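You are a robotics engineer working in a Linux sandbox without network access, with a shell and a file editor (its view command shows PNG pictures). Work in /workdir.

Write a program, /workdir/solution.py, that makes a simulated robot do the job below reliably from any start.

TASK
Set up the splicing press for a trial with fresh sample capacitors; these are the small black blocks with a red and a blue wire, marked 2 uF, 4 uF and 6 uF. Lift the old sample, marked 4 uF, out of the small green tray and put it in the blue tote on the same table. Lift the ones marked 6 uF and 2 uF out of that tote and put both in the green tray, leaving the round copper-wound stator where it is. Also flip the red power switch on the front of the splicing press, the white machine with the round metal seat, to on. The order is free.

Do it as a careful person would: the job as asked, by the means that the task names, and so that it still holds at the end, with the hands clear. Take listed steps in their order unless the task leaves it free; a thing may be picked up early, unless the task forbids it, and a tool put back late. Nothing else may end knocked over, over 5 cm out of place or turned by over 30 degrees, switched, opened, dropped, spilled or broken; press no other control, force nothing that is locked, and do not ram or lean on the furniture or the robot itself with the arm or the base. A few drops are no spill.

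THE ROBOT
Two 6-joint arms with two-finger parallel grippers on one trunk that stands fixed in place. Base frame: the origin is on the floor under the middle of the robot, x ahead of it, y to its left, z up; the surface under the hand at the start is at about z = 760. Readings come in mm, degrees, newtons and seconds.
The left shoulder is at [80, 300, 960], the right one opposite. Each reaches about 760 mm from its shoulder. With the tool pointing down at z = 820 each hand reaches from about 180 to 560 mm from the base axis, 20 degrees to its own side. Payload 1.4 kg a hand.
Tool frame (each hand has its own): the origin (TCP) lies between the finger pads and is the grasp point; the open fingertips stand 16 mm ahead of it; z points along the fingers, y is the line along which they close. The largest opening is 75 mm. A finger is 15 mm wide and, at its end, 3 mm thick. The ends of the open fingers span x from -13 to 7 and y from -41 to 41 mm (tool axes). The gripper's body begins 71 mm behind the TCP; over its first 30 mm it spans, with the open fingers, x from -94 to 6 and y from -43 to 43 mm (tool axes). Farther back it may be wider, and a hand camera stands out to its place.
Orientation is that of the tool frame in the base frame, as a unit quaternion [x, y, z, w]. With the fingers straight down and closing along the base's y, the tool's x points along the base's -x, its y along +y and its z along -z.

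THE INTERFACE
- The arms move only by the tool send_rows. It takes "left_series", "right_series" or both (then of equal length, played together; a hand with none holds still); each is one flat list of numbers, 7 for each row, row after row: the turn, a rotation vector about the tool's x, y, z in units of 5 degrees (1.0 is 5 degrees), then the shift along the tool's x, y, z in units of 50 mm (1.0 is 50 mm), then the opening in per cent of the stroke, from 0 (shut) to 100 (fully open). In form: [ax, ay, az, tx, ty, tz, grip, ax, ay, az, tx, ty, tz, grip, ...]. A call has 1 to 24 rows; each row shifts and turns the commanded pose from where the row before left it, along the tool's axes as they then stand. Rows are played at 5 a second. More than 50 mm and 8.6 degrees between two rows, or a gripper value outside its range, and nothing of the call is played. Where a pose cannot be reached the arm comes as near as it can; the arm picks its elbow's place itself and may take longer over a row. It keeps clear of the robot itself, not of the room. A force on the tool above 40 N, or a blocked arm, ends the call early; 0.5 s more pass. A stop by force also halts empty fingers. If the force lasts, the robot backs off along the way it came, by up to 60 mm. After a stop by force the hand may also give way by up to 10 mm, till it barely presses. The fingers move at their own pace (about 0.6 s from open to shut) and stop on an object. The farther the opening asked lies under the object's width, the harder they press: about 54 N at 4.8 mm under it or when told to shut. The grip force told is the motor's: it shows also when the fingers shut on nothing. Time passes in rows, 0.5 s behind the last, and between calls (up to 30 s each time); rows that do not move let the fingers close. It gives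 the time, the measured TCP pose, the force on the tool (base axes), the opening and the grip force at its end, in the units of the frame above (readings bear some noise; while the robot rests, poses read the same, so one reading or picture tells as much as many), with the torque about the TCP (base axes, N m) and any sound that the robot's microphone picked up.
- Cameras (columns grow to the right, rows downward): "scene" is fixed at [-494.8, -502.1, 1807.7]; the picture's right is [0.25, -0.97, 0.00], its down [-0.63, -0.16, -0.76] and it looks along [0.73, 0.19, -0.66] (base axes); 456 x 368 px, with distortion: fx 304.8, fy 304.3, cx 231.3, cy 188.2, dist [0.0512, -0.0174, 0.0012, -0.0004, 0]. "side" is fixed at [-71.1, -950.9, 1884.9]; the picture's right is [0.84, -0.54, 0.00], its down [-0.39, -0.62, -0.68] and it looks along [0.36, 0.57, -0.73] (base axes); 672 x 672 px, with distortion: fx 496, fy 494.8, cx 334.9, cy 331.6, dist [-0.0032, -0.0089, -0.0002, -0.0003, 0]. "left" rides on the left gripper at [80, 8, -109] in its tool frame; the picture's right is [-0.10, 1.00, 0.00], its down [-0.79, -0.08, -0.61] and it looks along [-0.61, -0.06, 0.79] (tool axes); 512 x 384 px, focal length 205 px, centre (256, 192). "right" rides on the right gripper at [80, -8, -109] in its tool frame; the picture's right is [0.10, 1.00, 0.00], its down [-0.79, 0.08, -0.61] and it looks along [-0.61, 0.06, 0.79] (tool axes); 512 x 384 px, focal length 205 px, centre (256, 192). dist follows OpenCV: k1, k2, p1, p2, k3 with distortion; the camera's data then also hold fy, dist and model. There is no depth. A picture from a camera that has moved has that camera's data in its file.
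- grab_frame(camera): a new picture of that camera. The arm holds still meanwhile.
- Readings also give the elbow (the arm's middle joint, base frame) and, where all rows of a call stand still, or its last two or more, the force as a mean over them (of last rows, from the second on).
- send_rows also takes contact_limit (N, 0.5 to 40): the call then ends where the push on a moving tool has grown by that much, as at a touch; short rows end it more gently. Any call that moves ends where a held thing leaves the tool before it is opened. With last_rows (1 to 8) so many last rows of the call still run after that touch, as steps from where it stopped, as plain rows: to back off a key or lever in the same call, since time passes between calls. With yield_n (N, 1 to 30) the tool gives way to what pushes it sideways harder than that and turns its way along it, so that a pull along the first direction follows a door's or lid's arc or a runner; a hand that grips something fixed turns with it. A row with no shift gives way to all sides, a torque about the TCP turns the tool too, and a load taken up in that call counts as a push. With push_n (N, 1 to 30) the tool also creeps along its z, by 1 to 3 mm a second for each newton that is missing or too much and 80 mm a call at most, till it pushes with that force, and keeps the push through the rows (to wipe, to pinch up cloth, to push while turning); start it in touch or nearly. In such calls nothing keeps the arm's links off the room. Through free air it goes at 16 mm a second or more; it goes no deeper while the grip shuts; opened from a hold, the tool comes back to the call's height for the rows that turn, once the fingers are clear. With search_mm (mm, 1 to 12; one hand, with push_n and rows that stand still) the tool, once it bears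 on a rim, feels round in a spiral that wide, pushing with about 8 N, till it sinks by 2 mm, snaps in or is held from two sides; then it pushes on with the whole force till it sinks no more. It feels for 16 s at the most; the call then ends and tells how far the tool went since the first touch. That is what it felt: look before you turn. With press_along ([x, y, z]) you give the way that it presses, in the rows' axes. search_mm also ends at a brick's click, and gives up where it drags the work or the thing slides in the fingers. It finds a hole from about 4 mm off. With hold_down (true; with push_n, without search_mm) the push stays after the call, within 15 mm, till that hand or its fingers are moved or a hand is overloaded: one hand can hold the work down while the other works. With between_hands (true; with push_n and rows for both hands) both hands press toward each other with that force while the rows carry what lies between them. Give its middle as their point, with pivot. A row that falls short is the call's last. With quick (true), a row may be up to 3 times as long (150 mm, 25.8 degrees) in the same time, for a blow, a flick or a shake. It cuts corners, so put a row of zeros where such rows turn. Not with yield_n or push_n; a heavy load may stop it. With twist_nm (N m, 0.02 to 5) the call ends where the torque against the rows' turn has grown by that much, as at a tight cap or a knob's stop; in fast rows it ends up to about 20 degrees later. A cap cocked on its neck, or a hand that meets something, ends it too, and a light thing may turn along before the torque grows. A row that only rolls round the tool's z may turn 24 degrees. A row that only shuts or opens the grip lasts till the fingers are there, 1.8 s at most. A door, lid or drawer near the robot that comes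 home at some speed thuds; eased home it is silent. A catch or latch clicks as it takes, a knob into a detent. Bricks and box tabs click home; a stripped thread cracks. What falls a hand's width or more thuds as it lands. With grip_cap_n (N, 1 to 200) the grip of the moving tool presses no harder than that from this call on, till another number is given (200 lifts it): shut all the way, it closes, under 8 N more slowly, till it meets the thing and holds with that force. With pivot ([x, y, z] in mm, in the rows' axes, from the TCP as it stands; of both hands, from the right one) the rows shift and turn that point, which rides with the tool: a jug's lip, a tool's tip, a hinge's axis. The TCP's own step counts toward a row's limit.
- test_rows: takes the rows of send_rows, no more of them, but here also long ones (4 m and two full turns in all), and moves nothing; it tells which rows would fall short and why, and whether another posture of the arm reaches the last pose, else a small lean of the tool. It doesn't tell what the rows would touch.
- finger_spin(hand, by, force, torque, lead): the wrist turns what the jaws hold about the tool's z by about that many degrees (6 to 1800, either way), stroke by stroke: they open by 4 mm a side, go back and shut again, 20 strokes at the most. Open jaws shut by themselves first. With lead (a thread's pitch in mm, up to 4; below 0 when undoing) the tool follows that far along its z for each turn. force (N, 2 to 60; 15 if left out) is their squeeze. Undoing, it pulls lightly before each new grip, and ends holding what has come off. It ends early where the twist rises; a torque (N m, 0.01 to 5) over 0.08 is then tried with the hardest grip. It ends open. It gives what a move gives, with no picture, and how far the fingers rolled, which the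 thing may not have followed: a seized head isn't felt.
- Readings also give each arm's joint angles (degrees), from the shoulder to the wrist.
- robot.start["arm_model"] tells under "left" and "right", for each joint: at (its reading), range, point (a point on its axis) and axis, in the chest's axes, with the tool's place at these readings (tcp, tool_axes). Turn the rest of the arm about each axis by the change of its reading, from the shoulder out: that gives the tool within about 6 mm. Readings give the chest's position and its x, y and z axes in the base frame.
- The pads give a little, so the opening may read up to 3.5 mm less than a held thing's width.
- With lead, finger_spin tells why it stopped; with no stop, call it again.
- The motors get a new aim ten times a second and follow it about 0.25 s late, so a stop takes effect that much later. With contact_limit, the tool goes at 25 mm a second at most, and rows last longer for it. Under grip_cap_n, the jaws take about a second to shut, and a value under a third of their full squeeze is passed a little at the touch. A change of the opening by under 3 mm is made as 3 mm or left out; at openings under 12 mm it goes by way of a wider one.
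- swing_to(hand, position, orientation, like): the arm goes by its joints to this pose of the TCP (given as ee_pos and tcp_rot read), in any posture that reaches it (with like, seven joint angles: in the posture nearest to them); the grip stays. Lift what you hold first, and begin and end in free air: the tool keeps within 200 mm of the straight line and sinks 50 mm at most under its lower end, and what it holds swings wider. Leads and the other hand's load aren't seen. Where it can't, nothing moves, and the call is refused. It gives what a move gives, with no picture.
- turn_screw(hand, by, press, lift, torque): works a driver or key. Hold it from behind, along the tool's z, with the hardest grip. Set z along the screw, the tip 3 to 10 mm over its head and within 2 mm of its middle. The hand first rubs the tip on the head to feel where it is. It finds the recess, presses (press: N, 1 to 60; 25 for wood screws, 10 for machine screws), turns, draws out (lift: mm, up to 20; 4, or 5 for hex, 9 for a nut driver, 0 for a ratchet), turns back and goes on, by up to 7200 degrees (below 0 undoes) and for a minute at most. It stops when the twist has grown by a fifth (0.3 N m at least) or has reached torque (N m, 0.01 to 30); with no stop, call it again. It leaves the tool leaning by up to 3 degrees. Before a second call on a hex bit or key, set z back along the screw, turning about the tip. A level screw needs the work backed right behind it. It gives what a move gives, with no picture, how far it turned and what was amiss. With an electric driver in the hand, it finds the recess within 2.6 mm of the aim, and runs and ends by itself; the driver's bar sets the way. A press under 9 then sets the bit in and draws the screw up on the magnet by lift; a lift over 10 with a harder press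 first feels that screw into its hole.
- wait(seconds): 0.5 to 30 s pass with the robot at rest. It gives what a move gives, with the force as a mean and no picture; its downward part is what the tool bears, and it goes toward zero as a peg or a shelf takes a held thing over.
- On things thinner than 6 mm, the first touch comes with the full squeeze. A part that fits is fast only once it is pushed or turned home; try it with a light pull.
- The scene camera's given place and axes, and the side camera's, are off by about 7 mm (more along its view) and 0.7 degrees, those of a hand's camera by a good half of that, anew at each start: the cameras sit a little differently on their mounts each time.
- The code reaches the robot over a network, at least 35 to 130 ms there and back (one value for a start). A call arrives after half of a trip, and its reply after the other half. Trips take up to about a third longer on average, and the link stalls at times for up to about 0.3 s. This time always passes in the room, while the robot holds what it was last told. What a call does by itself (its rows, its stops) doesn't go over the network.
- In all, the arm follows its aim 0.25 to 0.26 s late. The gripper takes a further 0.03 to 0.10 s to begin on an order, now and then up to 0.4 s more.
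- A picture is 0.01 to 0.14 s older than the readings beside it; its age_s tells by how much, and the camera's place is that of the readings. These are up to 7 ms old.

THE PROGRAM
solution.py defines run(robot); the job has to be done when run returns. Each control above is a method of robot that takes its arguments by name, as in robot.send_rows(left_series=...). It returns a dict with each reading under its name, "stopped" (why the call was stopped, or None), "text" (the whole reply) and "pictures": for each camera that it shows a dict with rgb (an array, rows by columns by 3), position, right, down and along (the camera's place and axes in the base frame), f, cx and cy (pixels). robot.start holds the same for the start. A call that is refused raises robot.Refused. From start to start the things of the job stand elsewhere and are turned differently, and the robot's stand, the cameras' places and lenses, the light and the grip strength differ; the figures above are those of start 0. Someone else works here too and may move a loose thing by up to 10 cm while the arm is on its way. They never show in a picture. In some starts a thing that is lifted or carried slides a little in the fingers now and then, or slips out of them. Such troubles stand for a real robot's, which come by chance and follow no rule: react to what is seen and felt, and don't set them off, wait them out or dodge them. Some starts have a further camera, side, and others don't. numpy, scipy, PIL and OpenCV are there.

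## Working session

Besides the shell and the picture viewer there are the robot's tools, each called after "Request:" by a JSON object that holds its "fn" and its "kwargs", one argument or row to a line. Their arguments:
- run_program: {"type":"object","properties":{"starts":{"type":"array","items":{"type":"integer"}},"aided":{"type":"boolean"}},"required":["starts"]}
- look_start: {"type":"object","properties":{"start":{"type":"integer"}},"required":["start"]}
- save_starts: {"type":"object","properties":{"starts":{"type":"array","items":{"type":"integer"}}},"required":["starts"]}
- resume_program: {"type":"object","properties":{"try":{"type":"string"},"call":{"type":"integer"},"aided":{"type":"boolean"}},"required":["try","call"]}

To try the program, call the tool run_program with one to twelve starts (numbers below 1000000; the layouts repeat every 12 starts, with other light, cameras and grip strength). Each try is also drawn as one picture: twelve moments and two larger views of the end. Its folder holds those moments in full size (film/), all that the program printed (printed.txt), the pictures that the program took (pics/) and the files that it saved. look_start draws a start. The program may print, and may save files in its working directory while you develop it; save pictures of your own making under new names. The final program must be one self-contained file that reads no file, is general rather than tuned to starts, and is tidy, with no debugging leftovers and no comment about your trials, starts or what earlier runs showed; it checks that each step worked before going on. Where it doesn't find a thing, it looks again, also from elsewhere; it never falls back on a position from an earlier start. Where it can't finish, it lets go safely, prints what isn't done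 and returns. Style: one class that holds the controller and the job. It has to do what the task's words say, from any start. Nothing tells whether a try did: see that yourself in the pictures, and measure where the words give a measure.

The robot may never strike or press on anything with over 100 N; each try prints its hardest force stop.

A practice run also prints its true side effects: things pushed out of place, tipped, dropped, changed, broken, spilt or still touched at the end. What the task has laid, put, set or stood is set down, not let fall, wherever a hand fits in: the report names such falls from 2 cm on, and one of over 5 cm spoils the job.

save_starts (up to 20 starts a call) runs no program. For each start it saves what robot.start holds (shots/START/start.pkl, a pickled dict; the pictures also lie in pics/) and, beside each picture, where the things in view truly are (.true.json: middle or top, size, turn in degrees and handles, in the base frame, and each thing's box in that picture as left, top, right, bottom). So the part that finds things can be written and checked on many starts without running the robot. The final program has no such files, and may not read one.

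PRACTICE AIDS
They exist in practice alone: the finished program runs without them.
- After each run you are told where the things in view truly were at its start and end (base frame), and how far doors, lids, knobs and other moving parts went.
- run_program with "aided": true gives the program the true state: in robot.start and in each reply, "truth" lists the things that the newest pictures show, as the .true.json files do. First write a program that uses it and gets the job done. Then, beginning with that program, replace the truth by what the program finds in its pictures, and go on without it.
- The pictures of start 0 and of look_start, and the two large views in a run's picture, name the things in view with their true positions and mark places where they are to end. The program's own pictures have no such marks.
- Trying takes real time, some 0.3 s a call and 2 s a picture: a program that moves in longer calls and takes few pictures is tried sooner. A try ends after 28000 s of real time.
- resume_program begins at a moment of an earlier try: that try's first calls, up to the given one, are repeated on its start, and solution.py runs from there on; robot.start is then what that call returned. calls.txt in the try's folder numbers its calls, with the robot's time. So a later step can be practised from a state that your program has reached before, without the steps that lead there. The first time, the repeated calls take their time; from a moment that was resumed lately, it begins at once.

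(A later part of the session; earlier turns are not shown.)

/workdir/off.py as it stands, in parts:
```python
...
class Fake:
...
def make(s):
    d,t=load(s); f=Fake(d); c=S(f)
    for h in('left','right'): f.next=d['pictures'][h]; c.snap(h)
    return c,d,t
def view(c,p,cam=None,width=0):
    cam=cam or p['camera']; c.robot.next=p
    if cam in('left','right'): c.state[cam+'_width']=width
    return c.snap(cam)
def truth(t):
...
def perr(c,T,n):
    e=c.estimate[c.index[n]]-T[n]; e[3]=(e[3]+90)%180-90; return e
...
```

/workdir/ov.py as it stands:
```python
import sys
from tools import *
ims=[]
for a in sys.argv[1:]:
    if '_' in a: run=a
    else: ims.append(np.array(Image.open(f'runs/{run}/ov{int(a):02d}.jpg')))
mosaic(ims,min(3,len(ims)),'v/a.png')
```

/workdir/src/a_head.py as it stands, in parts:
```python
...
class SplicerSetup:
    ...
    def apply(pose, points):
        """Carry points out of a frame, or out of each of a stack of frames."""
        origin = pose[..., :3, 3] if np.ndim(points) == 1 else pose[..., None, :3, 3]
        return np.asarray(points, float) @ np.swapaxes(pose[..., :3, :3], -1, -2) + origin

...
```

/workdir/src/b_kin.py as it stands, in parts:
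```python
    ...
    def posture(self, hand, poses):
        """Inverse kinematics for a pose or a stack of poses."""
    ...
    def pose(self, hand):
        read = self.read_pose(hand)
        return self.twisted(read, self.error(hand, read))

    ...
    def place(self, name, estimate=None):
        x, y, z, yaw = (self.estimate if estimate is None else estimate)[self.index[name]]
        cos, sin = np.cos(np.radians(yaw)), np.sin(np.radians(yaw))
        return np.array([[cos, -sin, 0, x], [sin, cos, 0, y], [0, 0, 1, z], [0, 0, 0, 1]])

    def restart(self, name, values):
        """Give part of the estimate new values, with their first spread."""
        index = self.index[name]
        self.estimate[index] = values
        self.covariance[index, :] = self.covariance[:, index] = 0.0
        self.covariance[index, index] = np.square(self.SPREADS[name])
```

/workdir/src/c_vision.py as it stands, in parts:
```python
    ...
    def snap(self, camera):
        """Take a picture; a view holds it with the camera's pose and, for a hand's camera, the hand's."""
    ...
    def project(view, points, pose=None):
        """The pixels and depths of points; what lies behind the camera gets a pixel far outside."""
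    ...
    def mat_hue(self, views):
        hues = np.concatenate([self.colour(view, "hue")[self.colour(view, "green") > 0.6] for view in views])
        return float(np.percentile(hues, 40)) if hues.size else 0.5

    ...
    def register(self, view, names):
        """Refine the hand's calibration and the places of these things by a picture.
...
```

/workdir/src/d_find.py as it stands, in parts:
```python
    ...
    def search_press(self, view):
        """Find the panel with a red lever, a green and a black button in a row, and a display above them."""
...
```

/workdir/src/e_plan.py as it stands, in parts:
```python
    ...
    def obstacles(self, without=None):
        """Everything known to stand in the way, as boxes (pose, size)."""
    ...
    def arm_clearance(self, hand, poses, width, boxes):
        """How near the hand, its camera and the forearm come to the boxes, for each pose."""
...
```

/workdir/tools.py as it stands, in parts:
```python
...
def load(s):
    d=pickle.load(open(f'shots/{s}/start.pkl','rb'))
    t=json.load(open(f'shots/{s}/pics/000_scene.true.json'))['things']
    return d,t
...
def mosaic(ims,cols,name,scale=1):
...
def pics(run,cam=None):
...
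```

```bash
cd /workdir; cat > t7.py <<'E'
import pickle,collections,re,glob
cnt=collections.Counter()
for f in sorted(glob.glob('runs/007*/rec.pkl')):
    st,calls=pickle.load(open(f,'rb'))
    for i,(n,k,o) in enumerate(calls):
        if n!='send_rows': continue
        for l in o['text'].split('\n'):
            if not re.match(r'(left|right)_|clock|chest',l):
                key=re.sub(r'[-\d.]+','#',l)
                if cnt[key]<2: print(f[5:-8],i+1,l[:260])
                cnt[key]+=1
print([(k[:40],v) for k,v in cnt.items()])
E
python t7.py; ls runs/007_start19/film; grep -v "part \[" runs/007_start2/log.txt | sed -n '/#9$/,/#13$/p' | cut -c1-150
```

```text
007_start1 1 left joints allow a turn about the tool's z of: [120.0, -120.0]
007_start1 3 left joints allow a turn about the tool's z of: [30.0, -200.0]
007_start1 11 heard: click
007_start1 18 right joints allow a turn about the tool's z of: [120.0, -120.0]
007_start1 19 right joints allow a turn about the tool's z of: [120.0, -120.0]
007_start11 28 heard: click
007_start11 118 stopped in row 9 (right hand): the held thing left the tool; the commanded pose is now the measured one
007_start11 166 stops so far: 1, the hardest at 40 N
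007_start11 166 stopped in row 1 (right hand): the force on the tool passed its limit at 40 N (the readings are from after the stop); the commanded pose is now the measured one
007_start11 167 stops so far: 1, the hardest at 40 N
007_start19 83 stops so far: 1
007_start19 83 stopped in row 1 (right hand): the arm was blocked (hand on something outside); the commanded pose is now the measured one
007_start19 84 stops so far: 1
007_start19 115 the right forearm leant on something, up to 11 N
007_start19 115 stopped in row 6 (right hand): the arm was blocked; the commanded pose is now the measured one
007_start19 130 the right forearm leant on something, up to 19 N
007_start2 32 right hand out of reach, approached as far as the arm can: row 8 (row 8: joint 4 at its end (1 is at the shoulder); short by 8.0 mm and 0.0 degrees)
007_start2 73 right hand out of reach, approached as far as the arm can: row 1 (row 1: the arm can't take that pose from this posture; short by 0.0 mm and 4.0 degrees)
007_start2 112 right hand out of reach, approached as far as the arm can: row 1 (row 1: the arm can't take that pose from this posture; short by 0.0 mm and 4.0 degrees)
007_start2 149 stopped in row 2 (right hand): the force on the tool passed its limit at 40 N (the readings are from after the stop); the commanded pose is now the measured one
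[("left joints allow a turn about the tool'", 126), ('heard: click', 10), ('right joints allow a turn about the tool', 608), ('stopped in row # (right hand): the held ', 1), ('stops so far: #, the hardest at # N', 32), ('stopped in row # (right hand): the force', 2), ('stops so far: #', 129), ('stopped in row # (right hand): the arm w', 1), ('the right forearm leant on something, up', 3), ('stopped in row # (right hand): the arm w', 1), ('right hand out of reach, approached as f', 1), ('right hand out of reach, approached as f', 3)]
00_0s.png
01_36s.png
02_62s.png
03_98s.png
04_138s.png
05_167s.png
06_232s.png
07_264s.png
08_300s.png
09_349s.png
10_375s.png
11_382s.png
 38.1 view 27 right [ 485.5 -407.9 927.4] {'tote': [29, 41], 'tray': [52, 58]} #9
 38.1 grasp 36.8 [180. -10.  0.  0.  0. 30. 60.]
 41.6   settle [ 4.3 -5.2 -19.7] 2.4 [-12.  1.8  4.3]
 42.4   settle [ 0.2 -7.4 -12.8] 5.2 [-14.8  2.6  6.7]
 43.2   settle [ 0.1 -6.2 -12.4] 5.5 [-5.9 0.6 9.1]
 44.0   settle [ 0.1 -5.8 -10.7] 5.8 [-10.  1.6  8.6]
      call 32 ['right hand out of reach, approached as far as the arm can: row 8 (row 8: joint 4 at its end (1 is at the shoulder); short by 8.0 mm an
 54.1   search tote [ 324.5 -631.6 760.  148.7] [ 322.5 -630.  760.  148.9] [138. 143.]
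 54.1   search tray [ 521.5 -437.2 760.  134.7] [ 523.1 -441.7 760.  134.9] [116. 118.]
 54.1 view 39 right [ 270. -458.4 1033.3] {'tote': [45, 45], 'tray': [46, 47]} #10
 54.1 view 39 right [ 318.3 -355.8 1036.7] {'tote': [36, 37], 'tray': [40, 40]} #11
 54.1 view 39 right [ 175. -533. 1031.7] {'tote': [55, 60], 'tray': [33, 33]} #12
 54.1 grasp 30.1 [180. -10.  0. 14.  0. 30. 60.]
 59.5 view 41 right [ 483.4 -415.4 909. ] {'tote': [28, 43], 'tray': [51, 59]} #13
```

```bash
cd /workdir; python ov.py 007_start2 9 14 007_start19 20 24 007_start12 9 10
```

```text
(no output)
```

View /workdir/v/a.png

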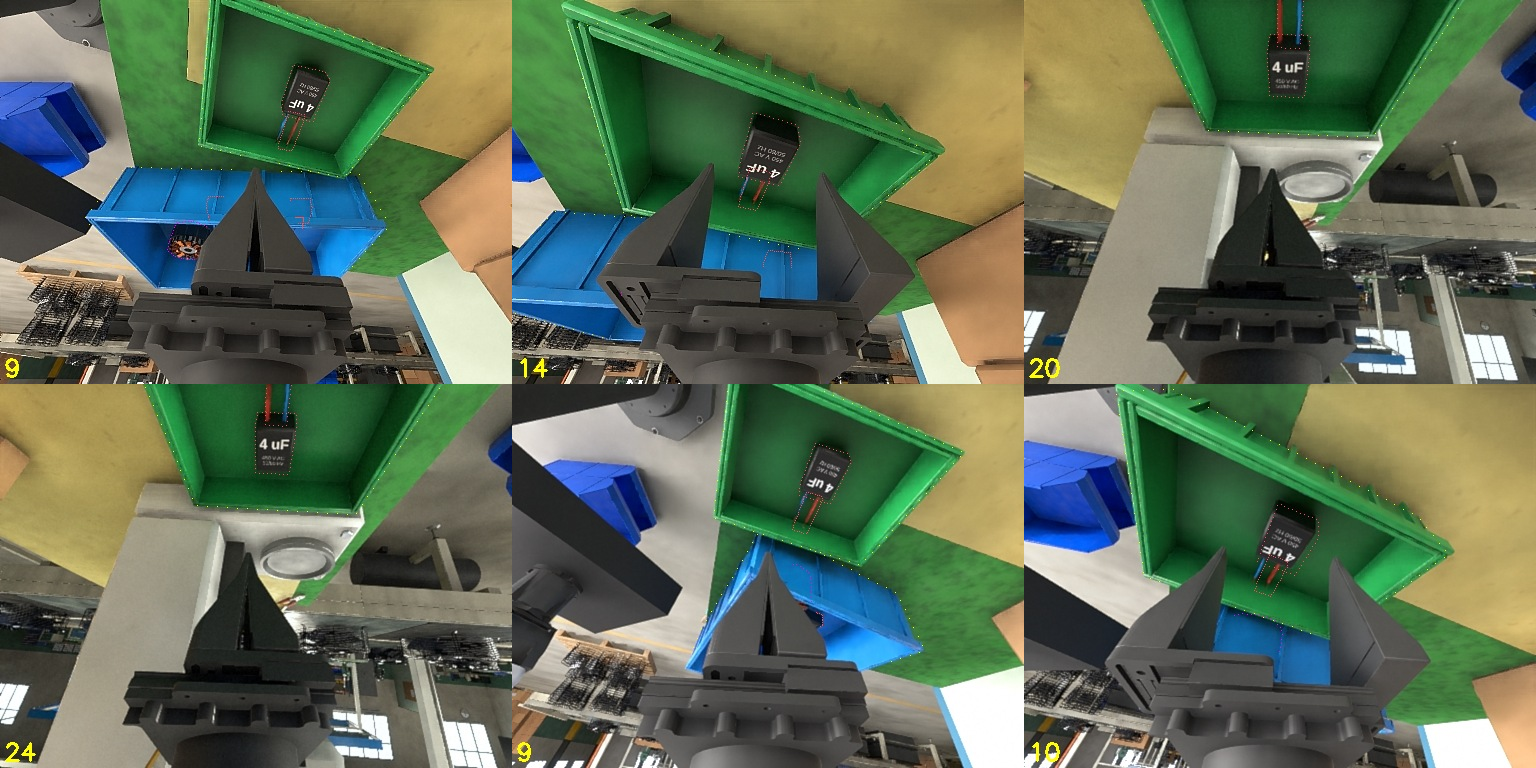

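```bash
cd /workdir; cat >> off.py <<'E'
def snaps(run):
    """list of (call, camera, caller, controller, picture)"""
    st,calls=pickle.load(open(f'runs/{run}/rec.pkl','rb')); files=[f for f in sorted(glob.glob(f'runs/{run}/pics/*.png')) if '/000_' not in f]
    out=[]
    for (n,cam,who,blob),f in zip(pickle.load(open(f'runs/{run}/snaps.pkl','rb')),files):
        p=dict(calls[n-1][2]['pictures'][cam]); p['rgb']=np.array(Image.open(f).convert('RGB')); assert cam in f
        c=S(Fake(st)); c.__dict__.update(pickle.loads(blob)); c.robot.next=p; out.append((n,cam,who,c))
    return out
S.note=lambda s,*a: None; S.note_view=lambda s,*a: None
E
cat > t7.py <<'E'
from off import *
st,calls=pickle.load(open('runs/007_start2/rec.pkl','rb')); print({k:v for k,v in calls[31][2].items() if not k.startswith(('left','right_','text','chest'))})
for i in(147,148): print(calls[i][2]['right_joint angles'])
st,calls=pickle.load(open('runs/007_start19/rec.pkl','rb'))
c0,d,t=make(19); T=truth(t); c0.restart('press',T['press']); W=np.linalg.inv(c0.place('press'))
L=snaps('007_start19')
for n in (67,71,83,115,130):
    c=[x for x in L if x[0]<=n][-1][3]; c.state.update({k:v for k,v in calls[n-1][2].items() if k!='pictures'}); P=c.pose('right'); po=c.posture('right',P)
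    print(n,perr(c,T,'press'),perr(c,T,'tray'),'tcp',c.apply(W,P[:3,3]),'elbow,j4,wrist',c.apply(W,po['points'][2:5]).ravel(),'motor',c.apply(W,po['points'][4]+55*po['axes'][4]),c.arm_clearance('right',P,68,c.obstacles()[2:15]))
ims=[np.array(Image.open(f'runs/007_start19/film/{f}.png').convert('RGB')) for f in('04_138s','01_36s')]; print(ims[0].shape)
mosaic(ims,2,'v/a.png')
E
python t7.py
```

```text
{'stopped': None, 'clock': 46.2, 'right hand out of reach, approached as far as the arm can': 'row 8 (row 8: joint 4 at its end (1 is at the shoulder); short by 8.0 mm and 0.0 degrees)', "right joints allow a turn about the tool's z of": [10.0, 0.0], 'pictures': {}}
[-17.2, 52.4, 0.0, 69.6, 48.4, 110.8, 102.7]
[-17.1, 52.4, 0.0, 72.3, 45.2, 110.8, 102.7]
67 [10.8 -4.9 -2.7 -0.5] [12.6  2.7 -0.1 -0.5] tcp [ 270.4  124.  -313.1] elbow,j4,wrist [ 484.9  -94.8 -140.3  333.1   97.1  -78.7  315.8  118.9 -147.2] motor [ 284.2  158.9 -126.5] 24.77720832824707
71 [10.8 -4.9 -2.7 -0.5] [12.6  2.7 -0.1 -0.5] tcp [ 274.7  113.5 -323.5] elbow,j4,wrist [ 483.5 -116.8 -118.5  315.7   68.8  -85.9  297.7   88.8 -154.8] motor [ 263.3  126.8 -134.7] 30.033737182617188
83 [10.8 -4.9 -2.7 -0.5] [15.7 -1.2 -0.2 -1. ] tcp [ 281.6  117.8 -322.1] elbow,j4,wrist [ 486.9 -114.8 -117.6  322.5   73.7  -84.5  304.8   94.  -153.3] motor [ 271.1  132.6 -133.3] 32.31190872192383
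115 [10.8 -4.9 -2.7 -0.5] [11.1  2.  -0.2 -0.7] tcp [ 245.6   77.  -433.7] elbow,j4,wrist [ 471.8 -109.8 -136.1  304.6   69.1 -196.8  290.1   84.5 -267.7] motor [ 254.1  123.  -251.9] 10.299695014953613
130 [10.8 -4.9 -2.7 -0.5] [ 9.   2.  -0.1 -0.5] tcp [ 241.8   76.7 -437.4] elbow,j4,wrist [ 471.1 -110.6 -135.9  304.    66.6 -201.5  288.7   82.9 -272. ] motor [ 252.7  121.  -255.4] 5.80776309967041
(400, 640, 3)
```

View /workdir/v/a.png

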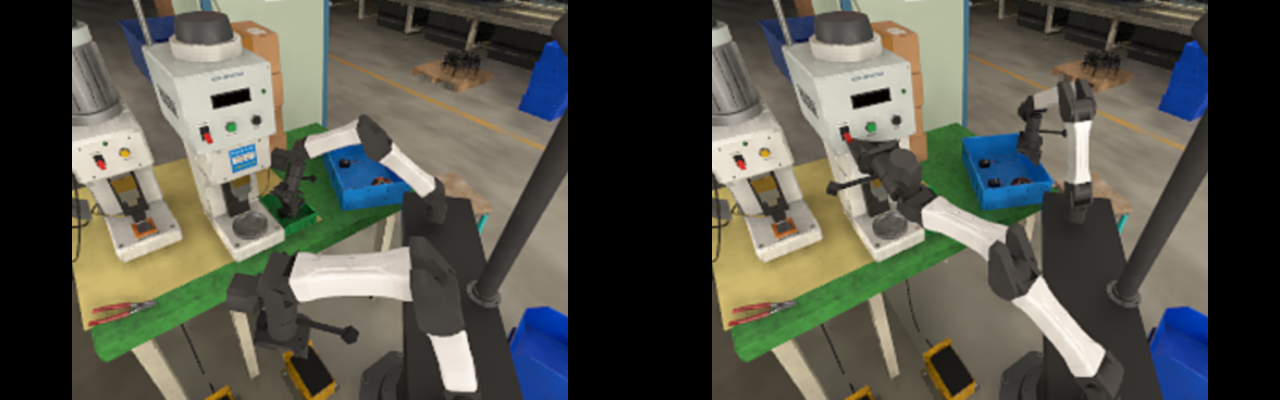

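```bash
cd /workdir; cat > t8.py <<'E'
from off import *
views=[]
c,d,t=make(0); T=truth(t); P=pics('004_start0','left')[1:]
v=view(c,P[0]); c.search_press(v); views.append((v,c.place('press'),(260,0,400,140)))
c.restart('press',T['press']); views.append((view(c,d['pictures']['side'],'side'),c.place('press'),(370,60,670,360)))
for s,i,cr in((11,7,(312,184,512,384)),):
    c,d,t=make(s); T=truth(t); P=pics(f'003_start{s}','right')[1:]; c.mat=c.mat_hue([view(c,P[5])])
    for n in('tote','tray'):
        c.restart(n,T[n]); c.found.add(n); k=c.index[n]; c.covariance[k,k]=[.3,.3,.1,.1]
    c.restart('press',T['press'])
    for j in(5,4,6,i): v=view(c,P[j]); c.register(v,c.CRATES)
    views.append((v,c.place('press'),cr))
for run,cr in(('007_start19',(0,120,200,320)),('007_start8',(0,120,200,320))):
    n,cam,who,c=snaps(run)[1]; v=c.snap(cam); c.register(v,['press']); views.append((v,c.place('press'),cr))
c,d,t=make(19); T=truth(t); c.restart('press',T['press']); v=view(c,d['pictures']['scene'],'scene'); u=c.project(v,c.apply(c.place('press'),(230,150,-180)))[0].astype(int); views.append((v,c.place('press'),(u[0]-55,u[1]-55,u[0]+55,u[1]+55)))
def show(path=None):
    ims=[]
    for v,W,(x0,y0,x1,y1) in views:
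        k=520/(x1-x0); im=cv2.resize(v['rgb'][y0:y1,x0:x1],(520,520),interpolation=cv2.INTER_CUBIC)
        if path is not None:
            for u in c.project(v,c.apply(W,path))[0]: cv2.circle(im,tuple(((u+.5-(x0,y0))*k).astype(int).tolist()),4,(255,0,0),1)
        ims.append(im)
    mosaic(ims,3,'v/a.png')
if __name__=='__main__': show(np.array([(235,150,-285.)]))
E
python t8.py
```

```text
(no output)
```

View /workdir/v/a.png

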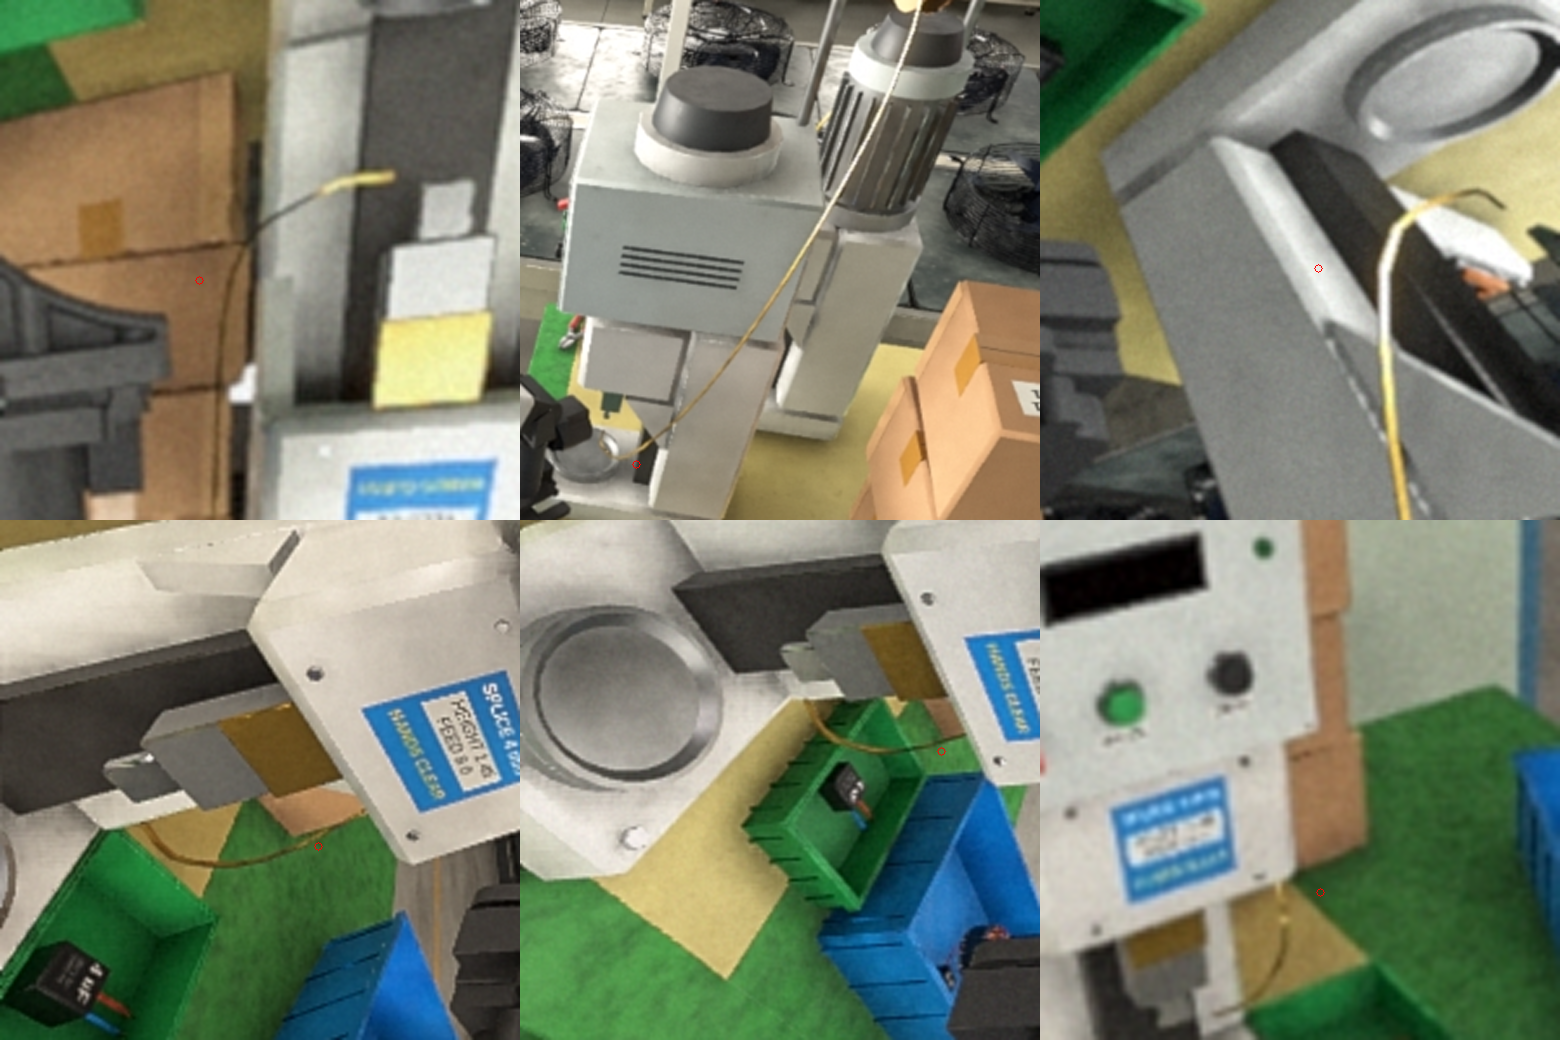

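```bash
cd /workdir && wc -l src/* && cat src/a_head.py src/b_kin.py
```

```text
  164 src/a_head.py
  110 src/b_kin.py
  265 src/c_vision.py
  238 src/d_find.py
  207 src/e_plan.py
   69 src/f_move.py
  245 src/g_job.py
   55 src/z_dev.py
 1353 total
"""Exchange the sample capacitors at the splicing press and switch the press on.

Lengths are in mm and angles in degrees. A pose is a 4 x 4 matrix in the base frame. A "read" pose is
what the motors report; all other poses are true ones, after the calibration that the pictures give.
"""
import itertools

import cv2
import numpy as np
from scipy.spatial.transform import Rotation, Slerp


class SplicerSetup:
    """The controller and the job."""

    TABLE = 760.0
    FLOOR = 764.0  # inside the tote and the tray
    CARRY_Z = 928.0
    CARRIER = "right"
    GOALS = {4: "tote", 6: "tray", 2: "tray"}

    # Poses to look from, as heading, radius, height, pitch, lean and roll (see polar_pose).
    PRESS_LOOKS = [(heading, 240, 1295, 105, 0, 0) for heading in (-30, -55, -5, 25)]
    OVERVIEWS = [(heading, 260, 1060, 165, 0, 0) for heading in (-65, -38, -12)]
    TABLE_LOOKS = [(heading, radius, height, pitch, 0, roll)
                   for radius, height, pitch, roll, headings in (
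                       (400, 990, 170, 0, (-20, -45, -70)), (330, 985, 180, 80, (-85, -55, -25)),
                       (450, 960, 160, 0, (-15, -40, -65)), (330, 985, 180, -80, (-60, -30, 0)))
                   for heading in headings]

    # Length, width and height of each crate, and how far its rim stands out.
    CRATES = {"tote": (400.0, 280.0, 110.0, 4.5), "tray": (200.0, 140.0, 50.0, 2.0)}
    STATOR = np.array([90.0, 90.0, 50.0])

    # A capacitor's frame: the origin in the middle of its block, the wires along +y, the mark on +z.
    BLOCK = np.array([38.0, 48.0, 26.0])
    WIRES = ((0.0, 50.0, 2.0), (20.0, 52.0, 8.0))
    RESTS = ((0, 0), (0, 90), (90, 0))  # turns about x and y that lay it flat, on its side, on its end
    STROKES = {
        2: [[(-14.2, 11.0), (-13.2, 13.2), (-11.2, 13.6), (-9.2, 13.0), (-8.6, 11.0), (-9.6, 9.0), (-13.0, 6.2),
             (-14.2, 4.0), (-8.2, 4.0)]],
        4: [[(-9.6, 3.8), (-9.6, 13.6), (-14.6, 6.4), (-7.8, 6.4)]],
        6: [[(-8.8, 12.4), (-11.0, 13.6), (-13.2, 12.4), (-14.0, 8.6), (-13.4, 5.0), (-11.0, 3.8), (-9.0, 4.8),
             (-8.5, 6.8), (-9.2, 8.9), (-11.0, 9.6), (-13.6, 8.0)]],
        "uF": [[(-0.8, 10.8), (-0.8, 5.2), (1.0, 3.8), (4.0, 5.6)], [(4.2, 10.8), (4.2, 3.8)],
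               [(8.4, 3.8), (8.4, 13.4), (14.4, 13.4)], [(8.4, 8.4), (14.0, 8.4)]],
    }

    # The press's frame: the origin on the switch's hinge, x to the right along the panel, y into it.
    # Its parts are boxes, given by middle and size.
    DISPLAY = ((80.0, 1.0, 70.5), (96.0, 2.0, 32.0))
    SWITCH_PLATE = ((0.0, 1.0, 0.0), (20.5, 2.0, 34.5))
    STICKER = ((100.5, 42.0, -128.0), (79.0, 0.2, 74.0))
    BUTTONS = {"green": ((65.0, -7.5, 0.0), (20.0, 7.0, 20.0)), "black": ((135.0, -7.5, 0.0), (20.0, 7.0, 20.0))}
    LEVER = ((0.0, -16.0, 0.0), (13.0, 28.0, 6.5))
    LEVER_DIP = 25.0  # below level when off, as far above it when on
    PRESS_BODY = (((80, 148, 37), (226, 292, 192)), ((95, 112, -130), (170, 140, 140)),
                  ((100, 248, -250), (175, 110, 390)), ((100, 148, -455), (185, 306, 60)),
                  ((97, 95, -310), (70, 70, 230)))
    ROBOT_BODY = (((40, 0, 870), (250, 930, 50)), ((-50, 0, 1300), (70, 70, 820)))

    FINGERTIP = np.array([-3.0, 0.0, 16.0])
    FINGER_APEX = np.array([5.0, 0.0, 15.0])  # the corner of the shut fingers that their camera sees
    PAD = np.array([-6.0, 0.0, 7.0])
    STROKE = 75.0
    RELEASE = 14.0  # how far the fingers open to let go

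    # What the pictures refine, each with its spread before any picture: joint offsets and sag of an
    # arm, the turn and shift of its foot and of its camera's mount, the play in one picture, and places.
    SPREADS = {
        "joints": [0.7, 0.7, 0.7, 2.0, 2.0, 2.0, 0.5],
        "foot": [0.7, 0.7, 0.3, 2.0, 2.0, 3.0],
        "mount": [0.4, 0.4, 0.4, 2.5, 2.5, 2.5],
        "play": [1.4, 1.4, 1.4, 0.3, 0.3, 0.3, 1.2, 1.2, 1.2],
        "tote": [20.0, 20.0, 0.3, 4.0],
        "tray": [20.0, 20.0, 0.3, 8.0],
        "press": [30.0, 30.0, 20.0, 15.0],
    }

    class Trouble(Exception):
        """A step did not work; the job goes on with a fresh look."""

    class Moved(Trouble):
        """The capacitor that the hand was heading for is gone from there, or is another one."""

    def __init__(self, robot):
        self.robot = robot
        self.state = dict(robot.start)
        hands = ("left", "right")
        self.links = {hand: self.measure_links(hand) for hand in hands}
        self.aim = {hand: self.read_pose(hand) for hand in hands}
        self.opening = {hand: self.STROKE for hand in hands}
        self.mount, self.calibrated = {}, set()
        self.index, spreads = {}, []
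        for key in [*itertools.product(("joints", "foot", "mount"), hands), "play", "tote", "tray", "press"]:
            spread = self.SPREADS[key if isinstance(key, str) else key[0]]
            self.index[key] = np.arange(len(spreads), len(spreads) + len(spread))
            spreads += spread
        self.estimate = np.zeros(len(spreads))
        self.covariance = np.diag(np.square(spreads))
        self.found = set()
        self.mat = None  # the hue of the table's green mat, from which the tray's green differs
        self.stator = None
        self.parts = []
        self.held = None

    # ---------------------------------------------------------------- geometry

    @staticmethod
    def turn(axes, angles):
        return Rotation.from_euler(axes, angles, degrees=True).as_matrix()

    @staticmethod
    def frame(position=(0.0, 0.0, 0.0), rotation=np.eye(3)):
        shape = np.broadcast_shapes(np.shape(position)[:-1], np.shape(rotation)[:-2])
        pose = np.zeros(shape + (4, 4))
        pose[..., :3, :3], pose[..., :3, 3], pose[..., 3, 3] = rotation, position, 1.0
        return pose

    @staticmethod
    def apply(pose, points):
        """Carry points out of a frame, or out of each of a stack of frames."""
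        origin = pose[..., :3, 3] if np.ndim(points) == 1 else pose[..., None, :3, 3]
        return np.asarray(points, float) @ np.swapaxes(pose[..., :3, :3], -1, -2) + origin

    def shifted(self, pose, shift):
        return self.frame(pose[..., :3, 3] + shift, pose[..., :3, :3])

    def twisted(self, pose, twist):
        """Turn a pose about its origin by a rotation vector and shift it."""
        rotation = Rotation.from_rotvec(twist[..., :3].reshape(-1, 3), degrees=True).as_matrix()
        rotation = rotation.reshape(twist.shape[:-1] + (3, 3))
        return self.frame(pose[..., :3, 3] + twist[..., 3:], rotation @ pose[..., :3, :3])

    @staticmethod
    def gap(a, b):
        """The distance and the angle between two poses."""
        cosine = (np.sum(a[..., :3, :3] * b[..., :3, :3], axis=(-1, -2)) - 1) / 2
        return np.linalg.norm(a[..., :3, 3] - b[..., :3, 3], axis=-1), np.degrees(np.arccos(np.clip(cosine, -1, 1)))

    @staticmethod
    def box(middle, size, counts=(2, 2, 2)):
        """A lattice of points that fills a box."""
        return np.array(list(itertools.product(*[np.linspace(-0.5, 0.5, n) for n in counts]))) * size + middle

    @staticmethod
    def cylinder(middle, size, axis):
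        angles = np.linspace(0, 2 * np.pi, 16, endpoint=False)
        points = np.array([(np.cos(a), np.sin(a), end) for a in angles for end in (-1, 1)])
        return np.roll(points, axis - 2, axis=1) * size / 2 + middle

    def finger(self, side, width, count=2):
        """Points on one finger, which is a wedge, in the tool frame."""
        tip = self.box((-3, 1.5, 16), (20, 3, 0), (count, 2, 1))
        root = np.linspace([(-94, 0, -50), (-94, 34, -50)], [(7, 0, -68), (7, 22, -68)], count).reshape(-1, 3)
        points = np.linspace(tip, root, count).reshape(-1, 3)
        return (points + (0, width / 2, 0)) * (1, side, 1)

    def part_boxes(self, pose):
        return [(pose, self.BLOCK), (pose @ self.frame(self.WIRES[0]), np.array(self.WIRES[1]))]

    def part_points(self):
        return np.vstack([self.box((0, 0, 0), self.BLOCK, (3, 4, 3)), self.box(*self.WIRES, (2, 5, 1))])

    # ---------------------------------------------------------------- the arms and their calibration

    def measure_links(self, hand):
        model = self.state["arm_model"][hand]
        point = np.array(model["point"]) + self.state["chest position"]
        tcp = np.array(model["tcp"]) + self.state["chest position"]
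        tool = np.array(model["tool_axes"])
        forearm = point[4] - point[3]
        return {
            "foot": np.r_[point[0][:2], point[1][2]],
            "shoulder": np.linalg.norm((point[1] - point[0])[:2]),
            "upper": np.linalg.norm(point[3] - point[1]),
            "fore": np.linalg.norm(forearm),
            "crook": model["at"][1] + model["at"][3] - np.degrees(np.arccos(forearm[2] / np.linalg.norm(forearm))),
            "wrist": abs((point[5] - point[4]) @ np.cross(model["axis"][4], model["axis"][5])),
            "tcp": np.array([(tcp - point[6]) @ tool[0], 0.0, (tcp - point[5]) @ tool[2]]),
            "range": np.array(model["range"])[[0, 1, 3, 4, 5, 6]],
            "sign": np.sign(model["axis"][0][2]),
        }

    def posture(self, hand, poses):
        """Inverse kinematics for a pose or a stack of poses."""
        link = self.links[hand]
        upper, fore = link["upper"], link["fore"]
        rotation = poses[..., :3, :3]
        wrist = self.apply(poses, -link["tcp"])
        east, north, rise = np.moveaxis(wrist - link["foot"], -1, 0)
        radius, heading = np.hypot(east, north), np.arctan2(north, east)
        out = np.stack([np.cos(heading), np.sin(heading), 0 * heading], -1)
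        up = np.broadcast_to([0.0, 0.0, 1.0], out.shape)
        side = np.cross(up, out)
        local = np.stack([out, side, up], -2) @ rotation
        pitch = np.arctan2(local[..., 0, 2], local[..., 2, 2]) % (2 * np.pi)
        lean = -np.arcsin(np.clip(local[..., 1, 2], -1, 1))
        roll = np.arctan2(local[..., 1, 0], local[..., 1, 1])
        across = radius - link["shoulder"] - link["wrist"] * np.sin(pitch)
        above = rise - link["wrist"] * np.cos(pitch)
        bend = np.arccos(np.clip((across ** 2 + above ** 2 - upper ** 2 - fore ** 2) / (2 * upper * fore), -1, 1))
        swing = np.arctan2(across, above) - np.arctan2(fore * np.sin(bend), upper + fore * np.cos(bend))
        angles = np.degrees(np.stack([link["sign"] * heading, swing, bend, pitch - swing - bend,
                                      link["sign"] * lean, link["sign"] * roll], -1))
        angles += (0, 0, link["crook"], -link["crook"], 90, 0)

        def slope(angle):
            return np.sin(angle)[..., None] * out + np.cos(angle)[..., None] * up

        shoulder = link["foot"] + link["shoulder"] * out
        points = [link["foot"] + 0 * out, shoulder, shoulder + upper * slope(swing),
                  wrist - link["wrist"] * slope(pitch), wrist, wrist]
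        return {
            "polar": np.stack([np.degrees(heading), radius, poses[..., 2, 3], *np.degrees([pitch, lean, roll])], -1),
            "margin": np.minimum(angles - link["range"][:, 0], link["range"][:, 1] - angles).min(-1),
            "spare": np.sqrt(np.maximum((upper + fore - 4.0) ** 2 - above ** 2, 0)) - across,
            "points": np.stack(points, -2),
            "axes": np.stack([up, side, side, side, slope(pitch - np.pi / 2), rotation[..., 2]], -2),
            "out": out,
        }

    def polar_pose(self, hand, polar):
        """The pose with the wrist at this heading and radius, the TCP at this height, and this pitch, lean, roll."""
        polar = np.asarray(polar, float)
        link = self.links[hand]
        heading = self.turn("zx", polar[..., :2] * (1, 0))
        rotation = heading @ self.turn("YXZ", polar[..., 3:])
        position = link["foot"] + polar[..., 1:2] * heading[..., 0] + rotation @ link["tcp"]
        position[..., 2] = polar[..., 2]
        return self.frame(position, rotation)

    def error_basis(self, hand, read):
        """How the tool turns and shifts with each number of the calibration of joints, foot and play."""
        posture = self.posture(hand, read)
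        axes, points, position = posture["axes"], posture["points"], read[..., None, :3, 3]
        eye = np.broadcast_to(np.eye(3), axes.shape[:-2] + (3, 3))
        joints = np.concatenate([axes, np.radians(np.cross(axes, position - points))], -1)
        sag = joints[..., 1:2, :] * posture["polar"][..., None, 1:2] / 400
        foot = np.concatenate([eye, np.radians(np.cross(eye, position - points[..., :1, :]))], -1)
        shift, spin = np.concatenate([0 * eye, eye], -1), np.concatenate([eye, 0 * eye], -1)
        return np.concatenate([joints, sag, foot, shift, joints[..., 3:, :], spin, shift], -2)

    def arm_index(self, hand):
        return np.r_[self.index["joints", hand], self.index["foot", hand], self.index["play"]]

    def error(self, hand, read):
        return self.estimate[self.arm_index(hand)] @ self.error_basis(hand, read)

    def read_pose(self, hand):
        return self.frame(self.state[hand + "_ee_pos"], Rotation.from_quat(self.state[hand + "_tcp_rot"]).as_matrix())

    def pose(self, hand):
        read = self.read_pose(hand)
        return self.twisted(read, self.error(hand, read))

    def as_read(self, hand, poses):
        read = poses
        for _ in range(2):
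            read = self.twisted(poses, -self.error(hand, read))
        return read

    def place(self, name, estimate=None):
        x, y, z, yaw = (self.estimate if estimate is None else estimate)[self.index[name]]
        cos, sin = np.cos(np.radians(yaw)), np.sin(np.radians(yaw))
        return np.array([[cos, -sin, 0, x], [sin, cos, 0, y], [0, 0, 1, z], [0, 0, 0, 1]])

    def restart(self, name, values):
        """Give part of the estimate new values, with their first spread."""
        index = self.index[name]
        self.estimate[index] = values
        self.covariance[index, :] = self.covariance[:, index] = 0.0
        self.covariance[index, index] = np.square(self.SPREADS[name])
```

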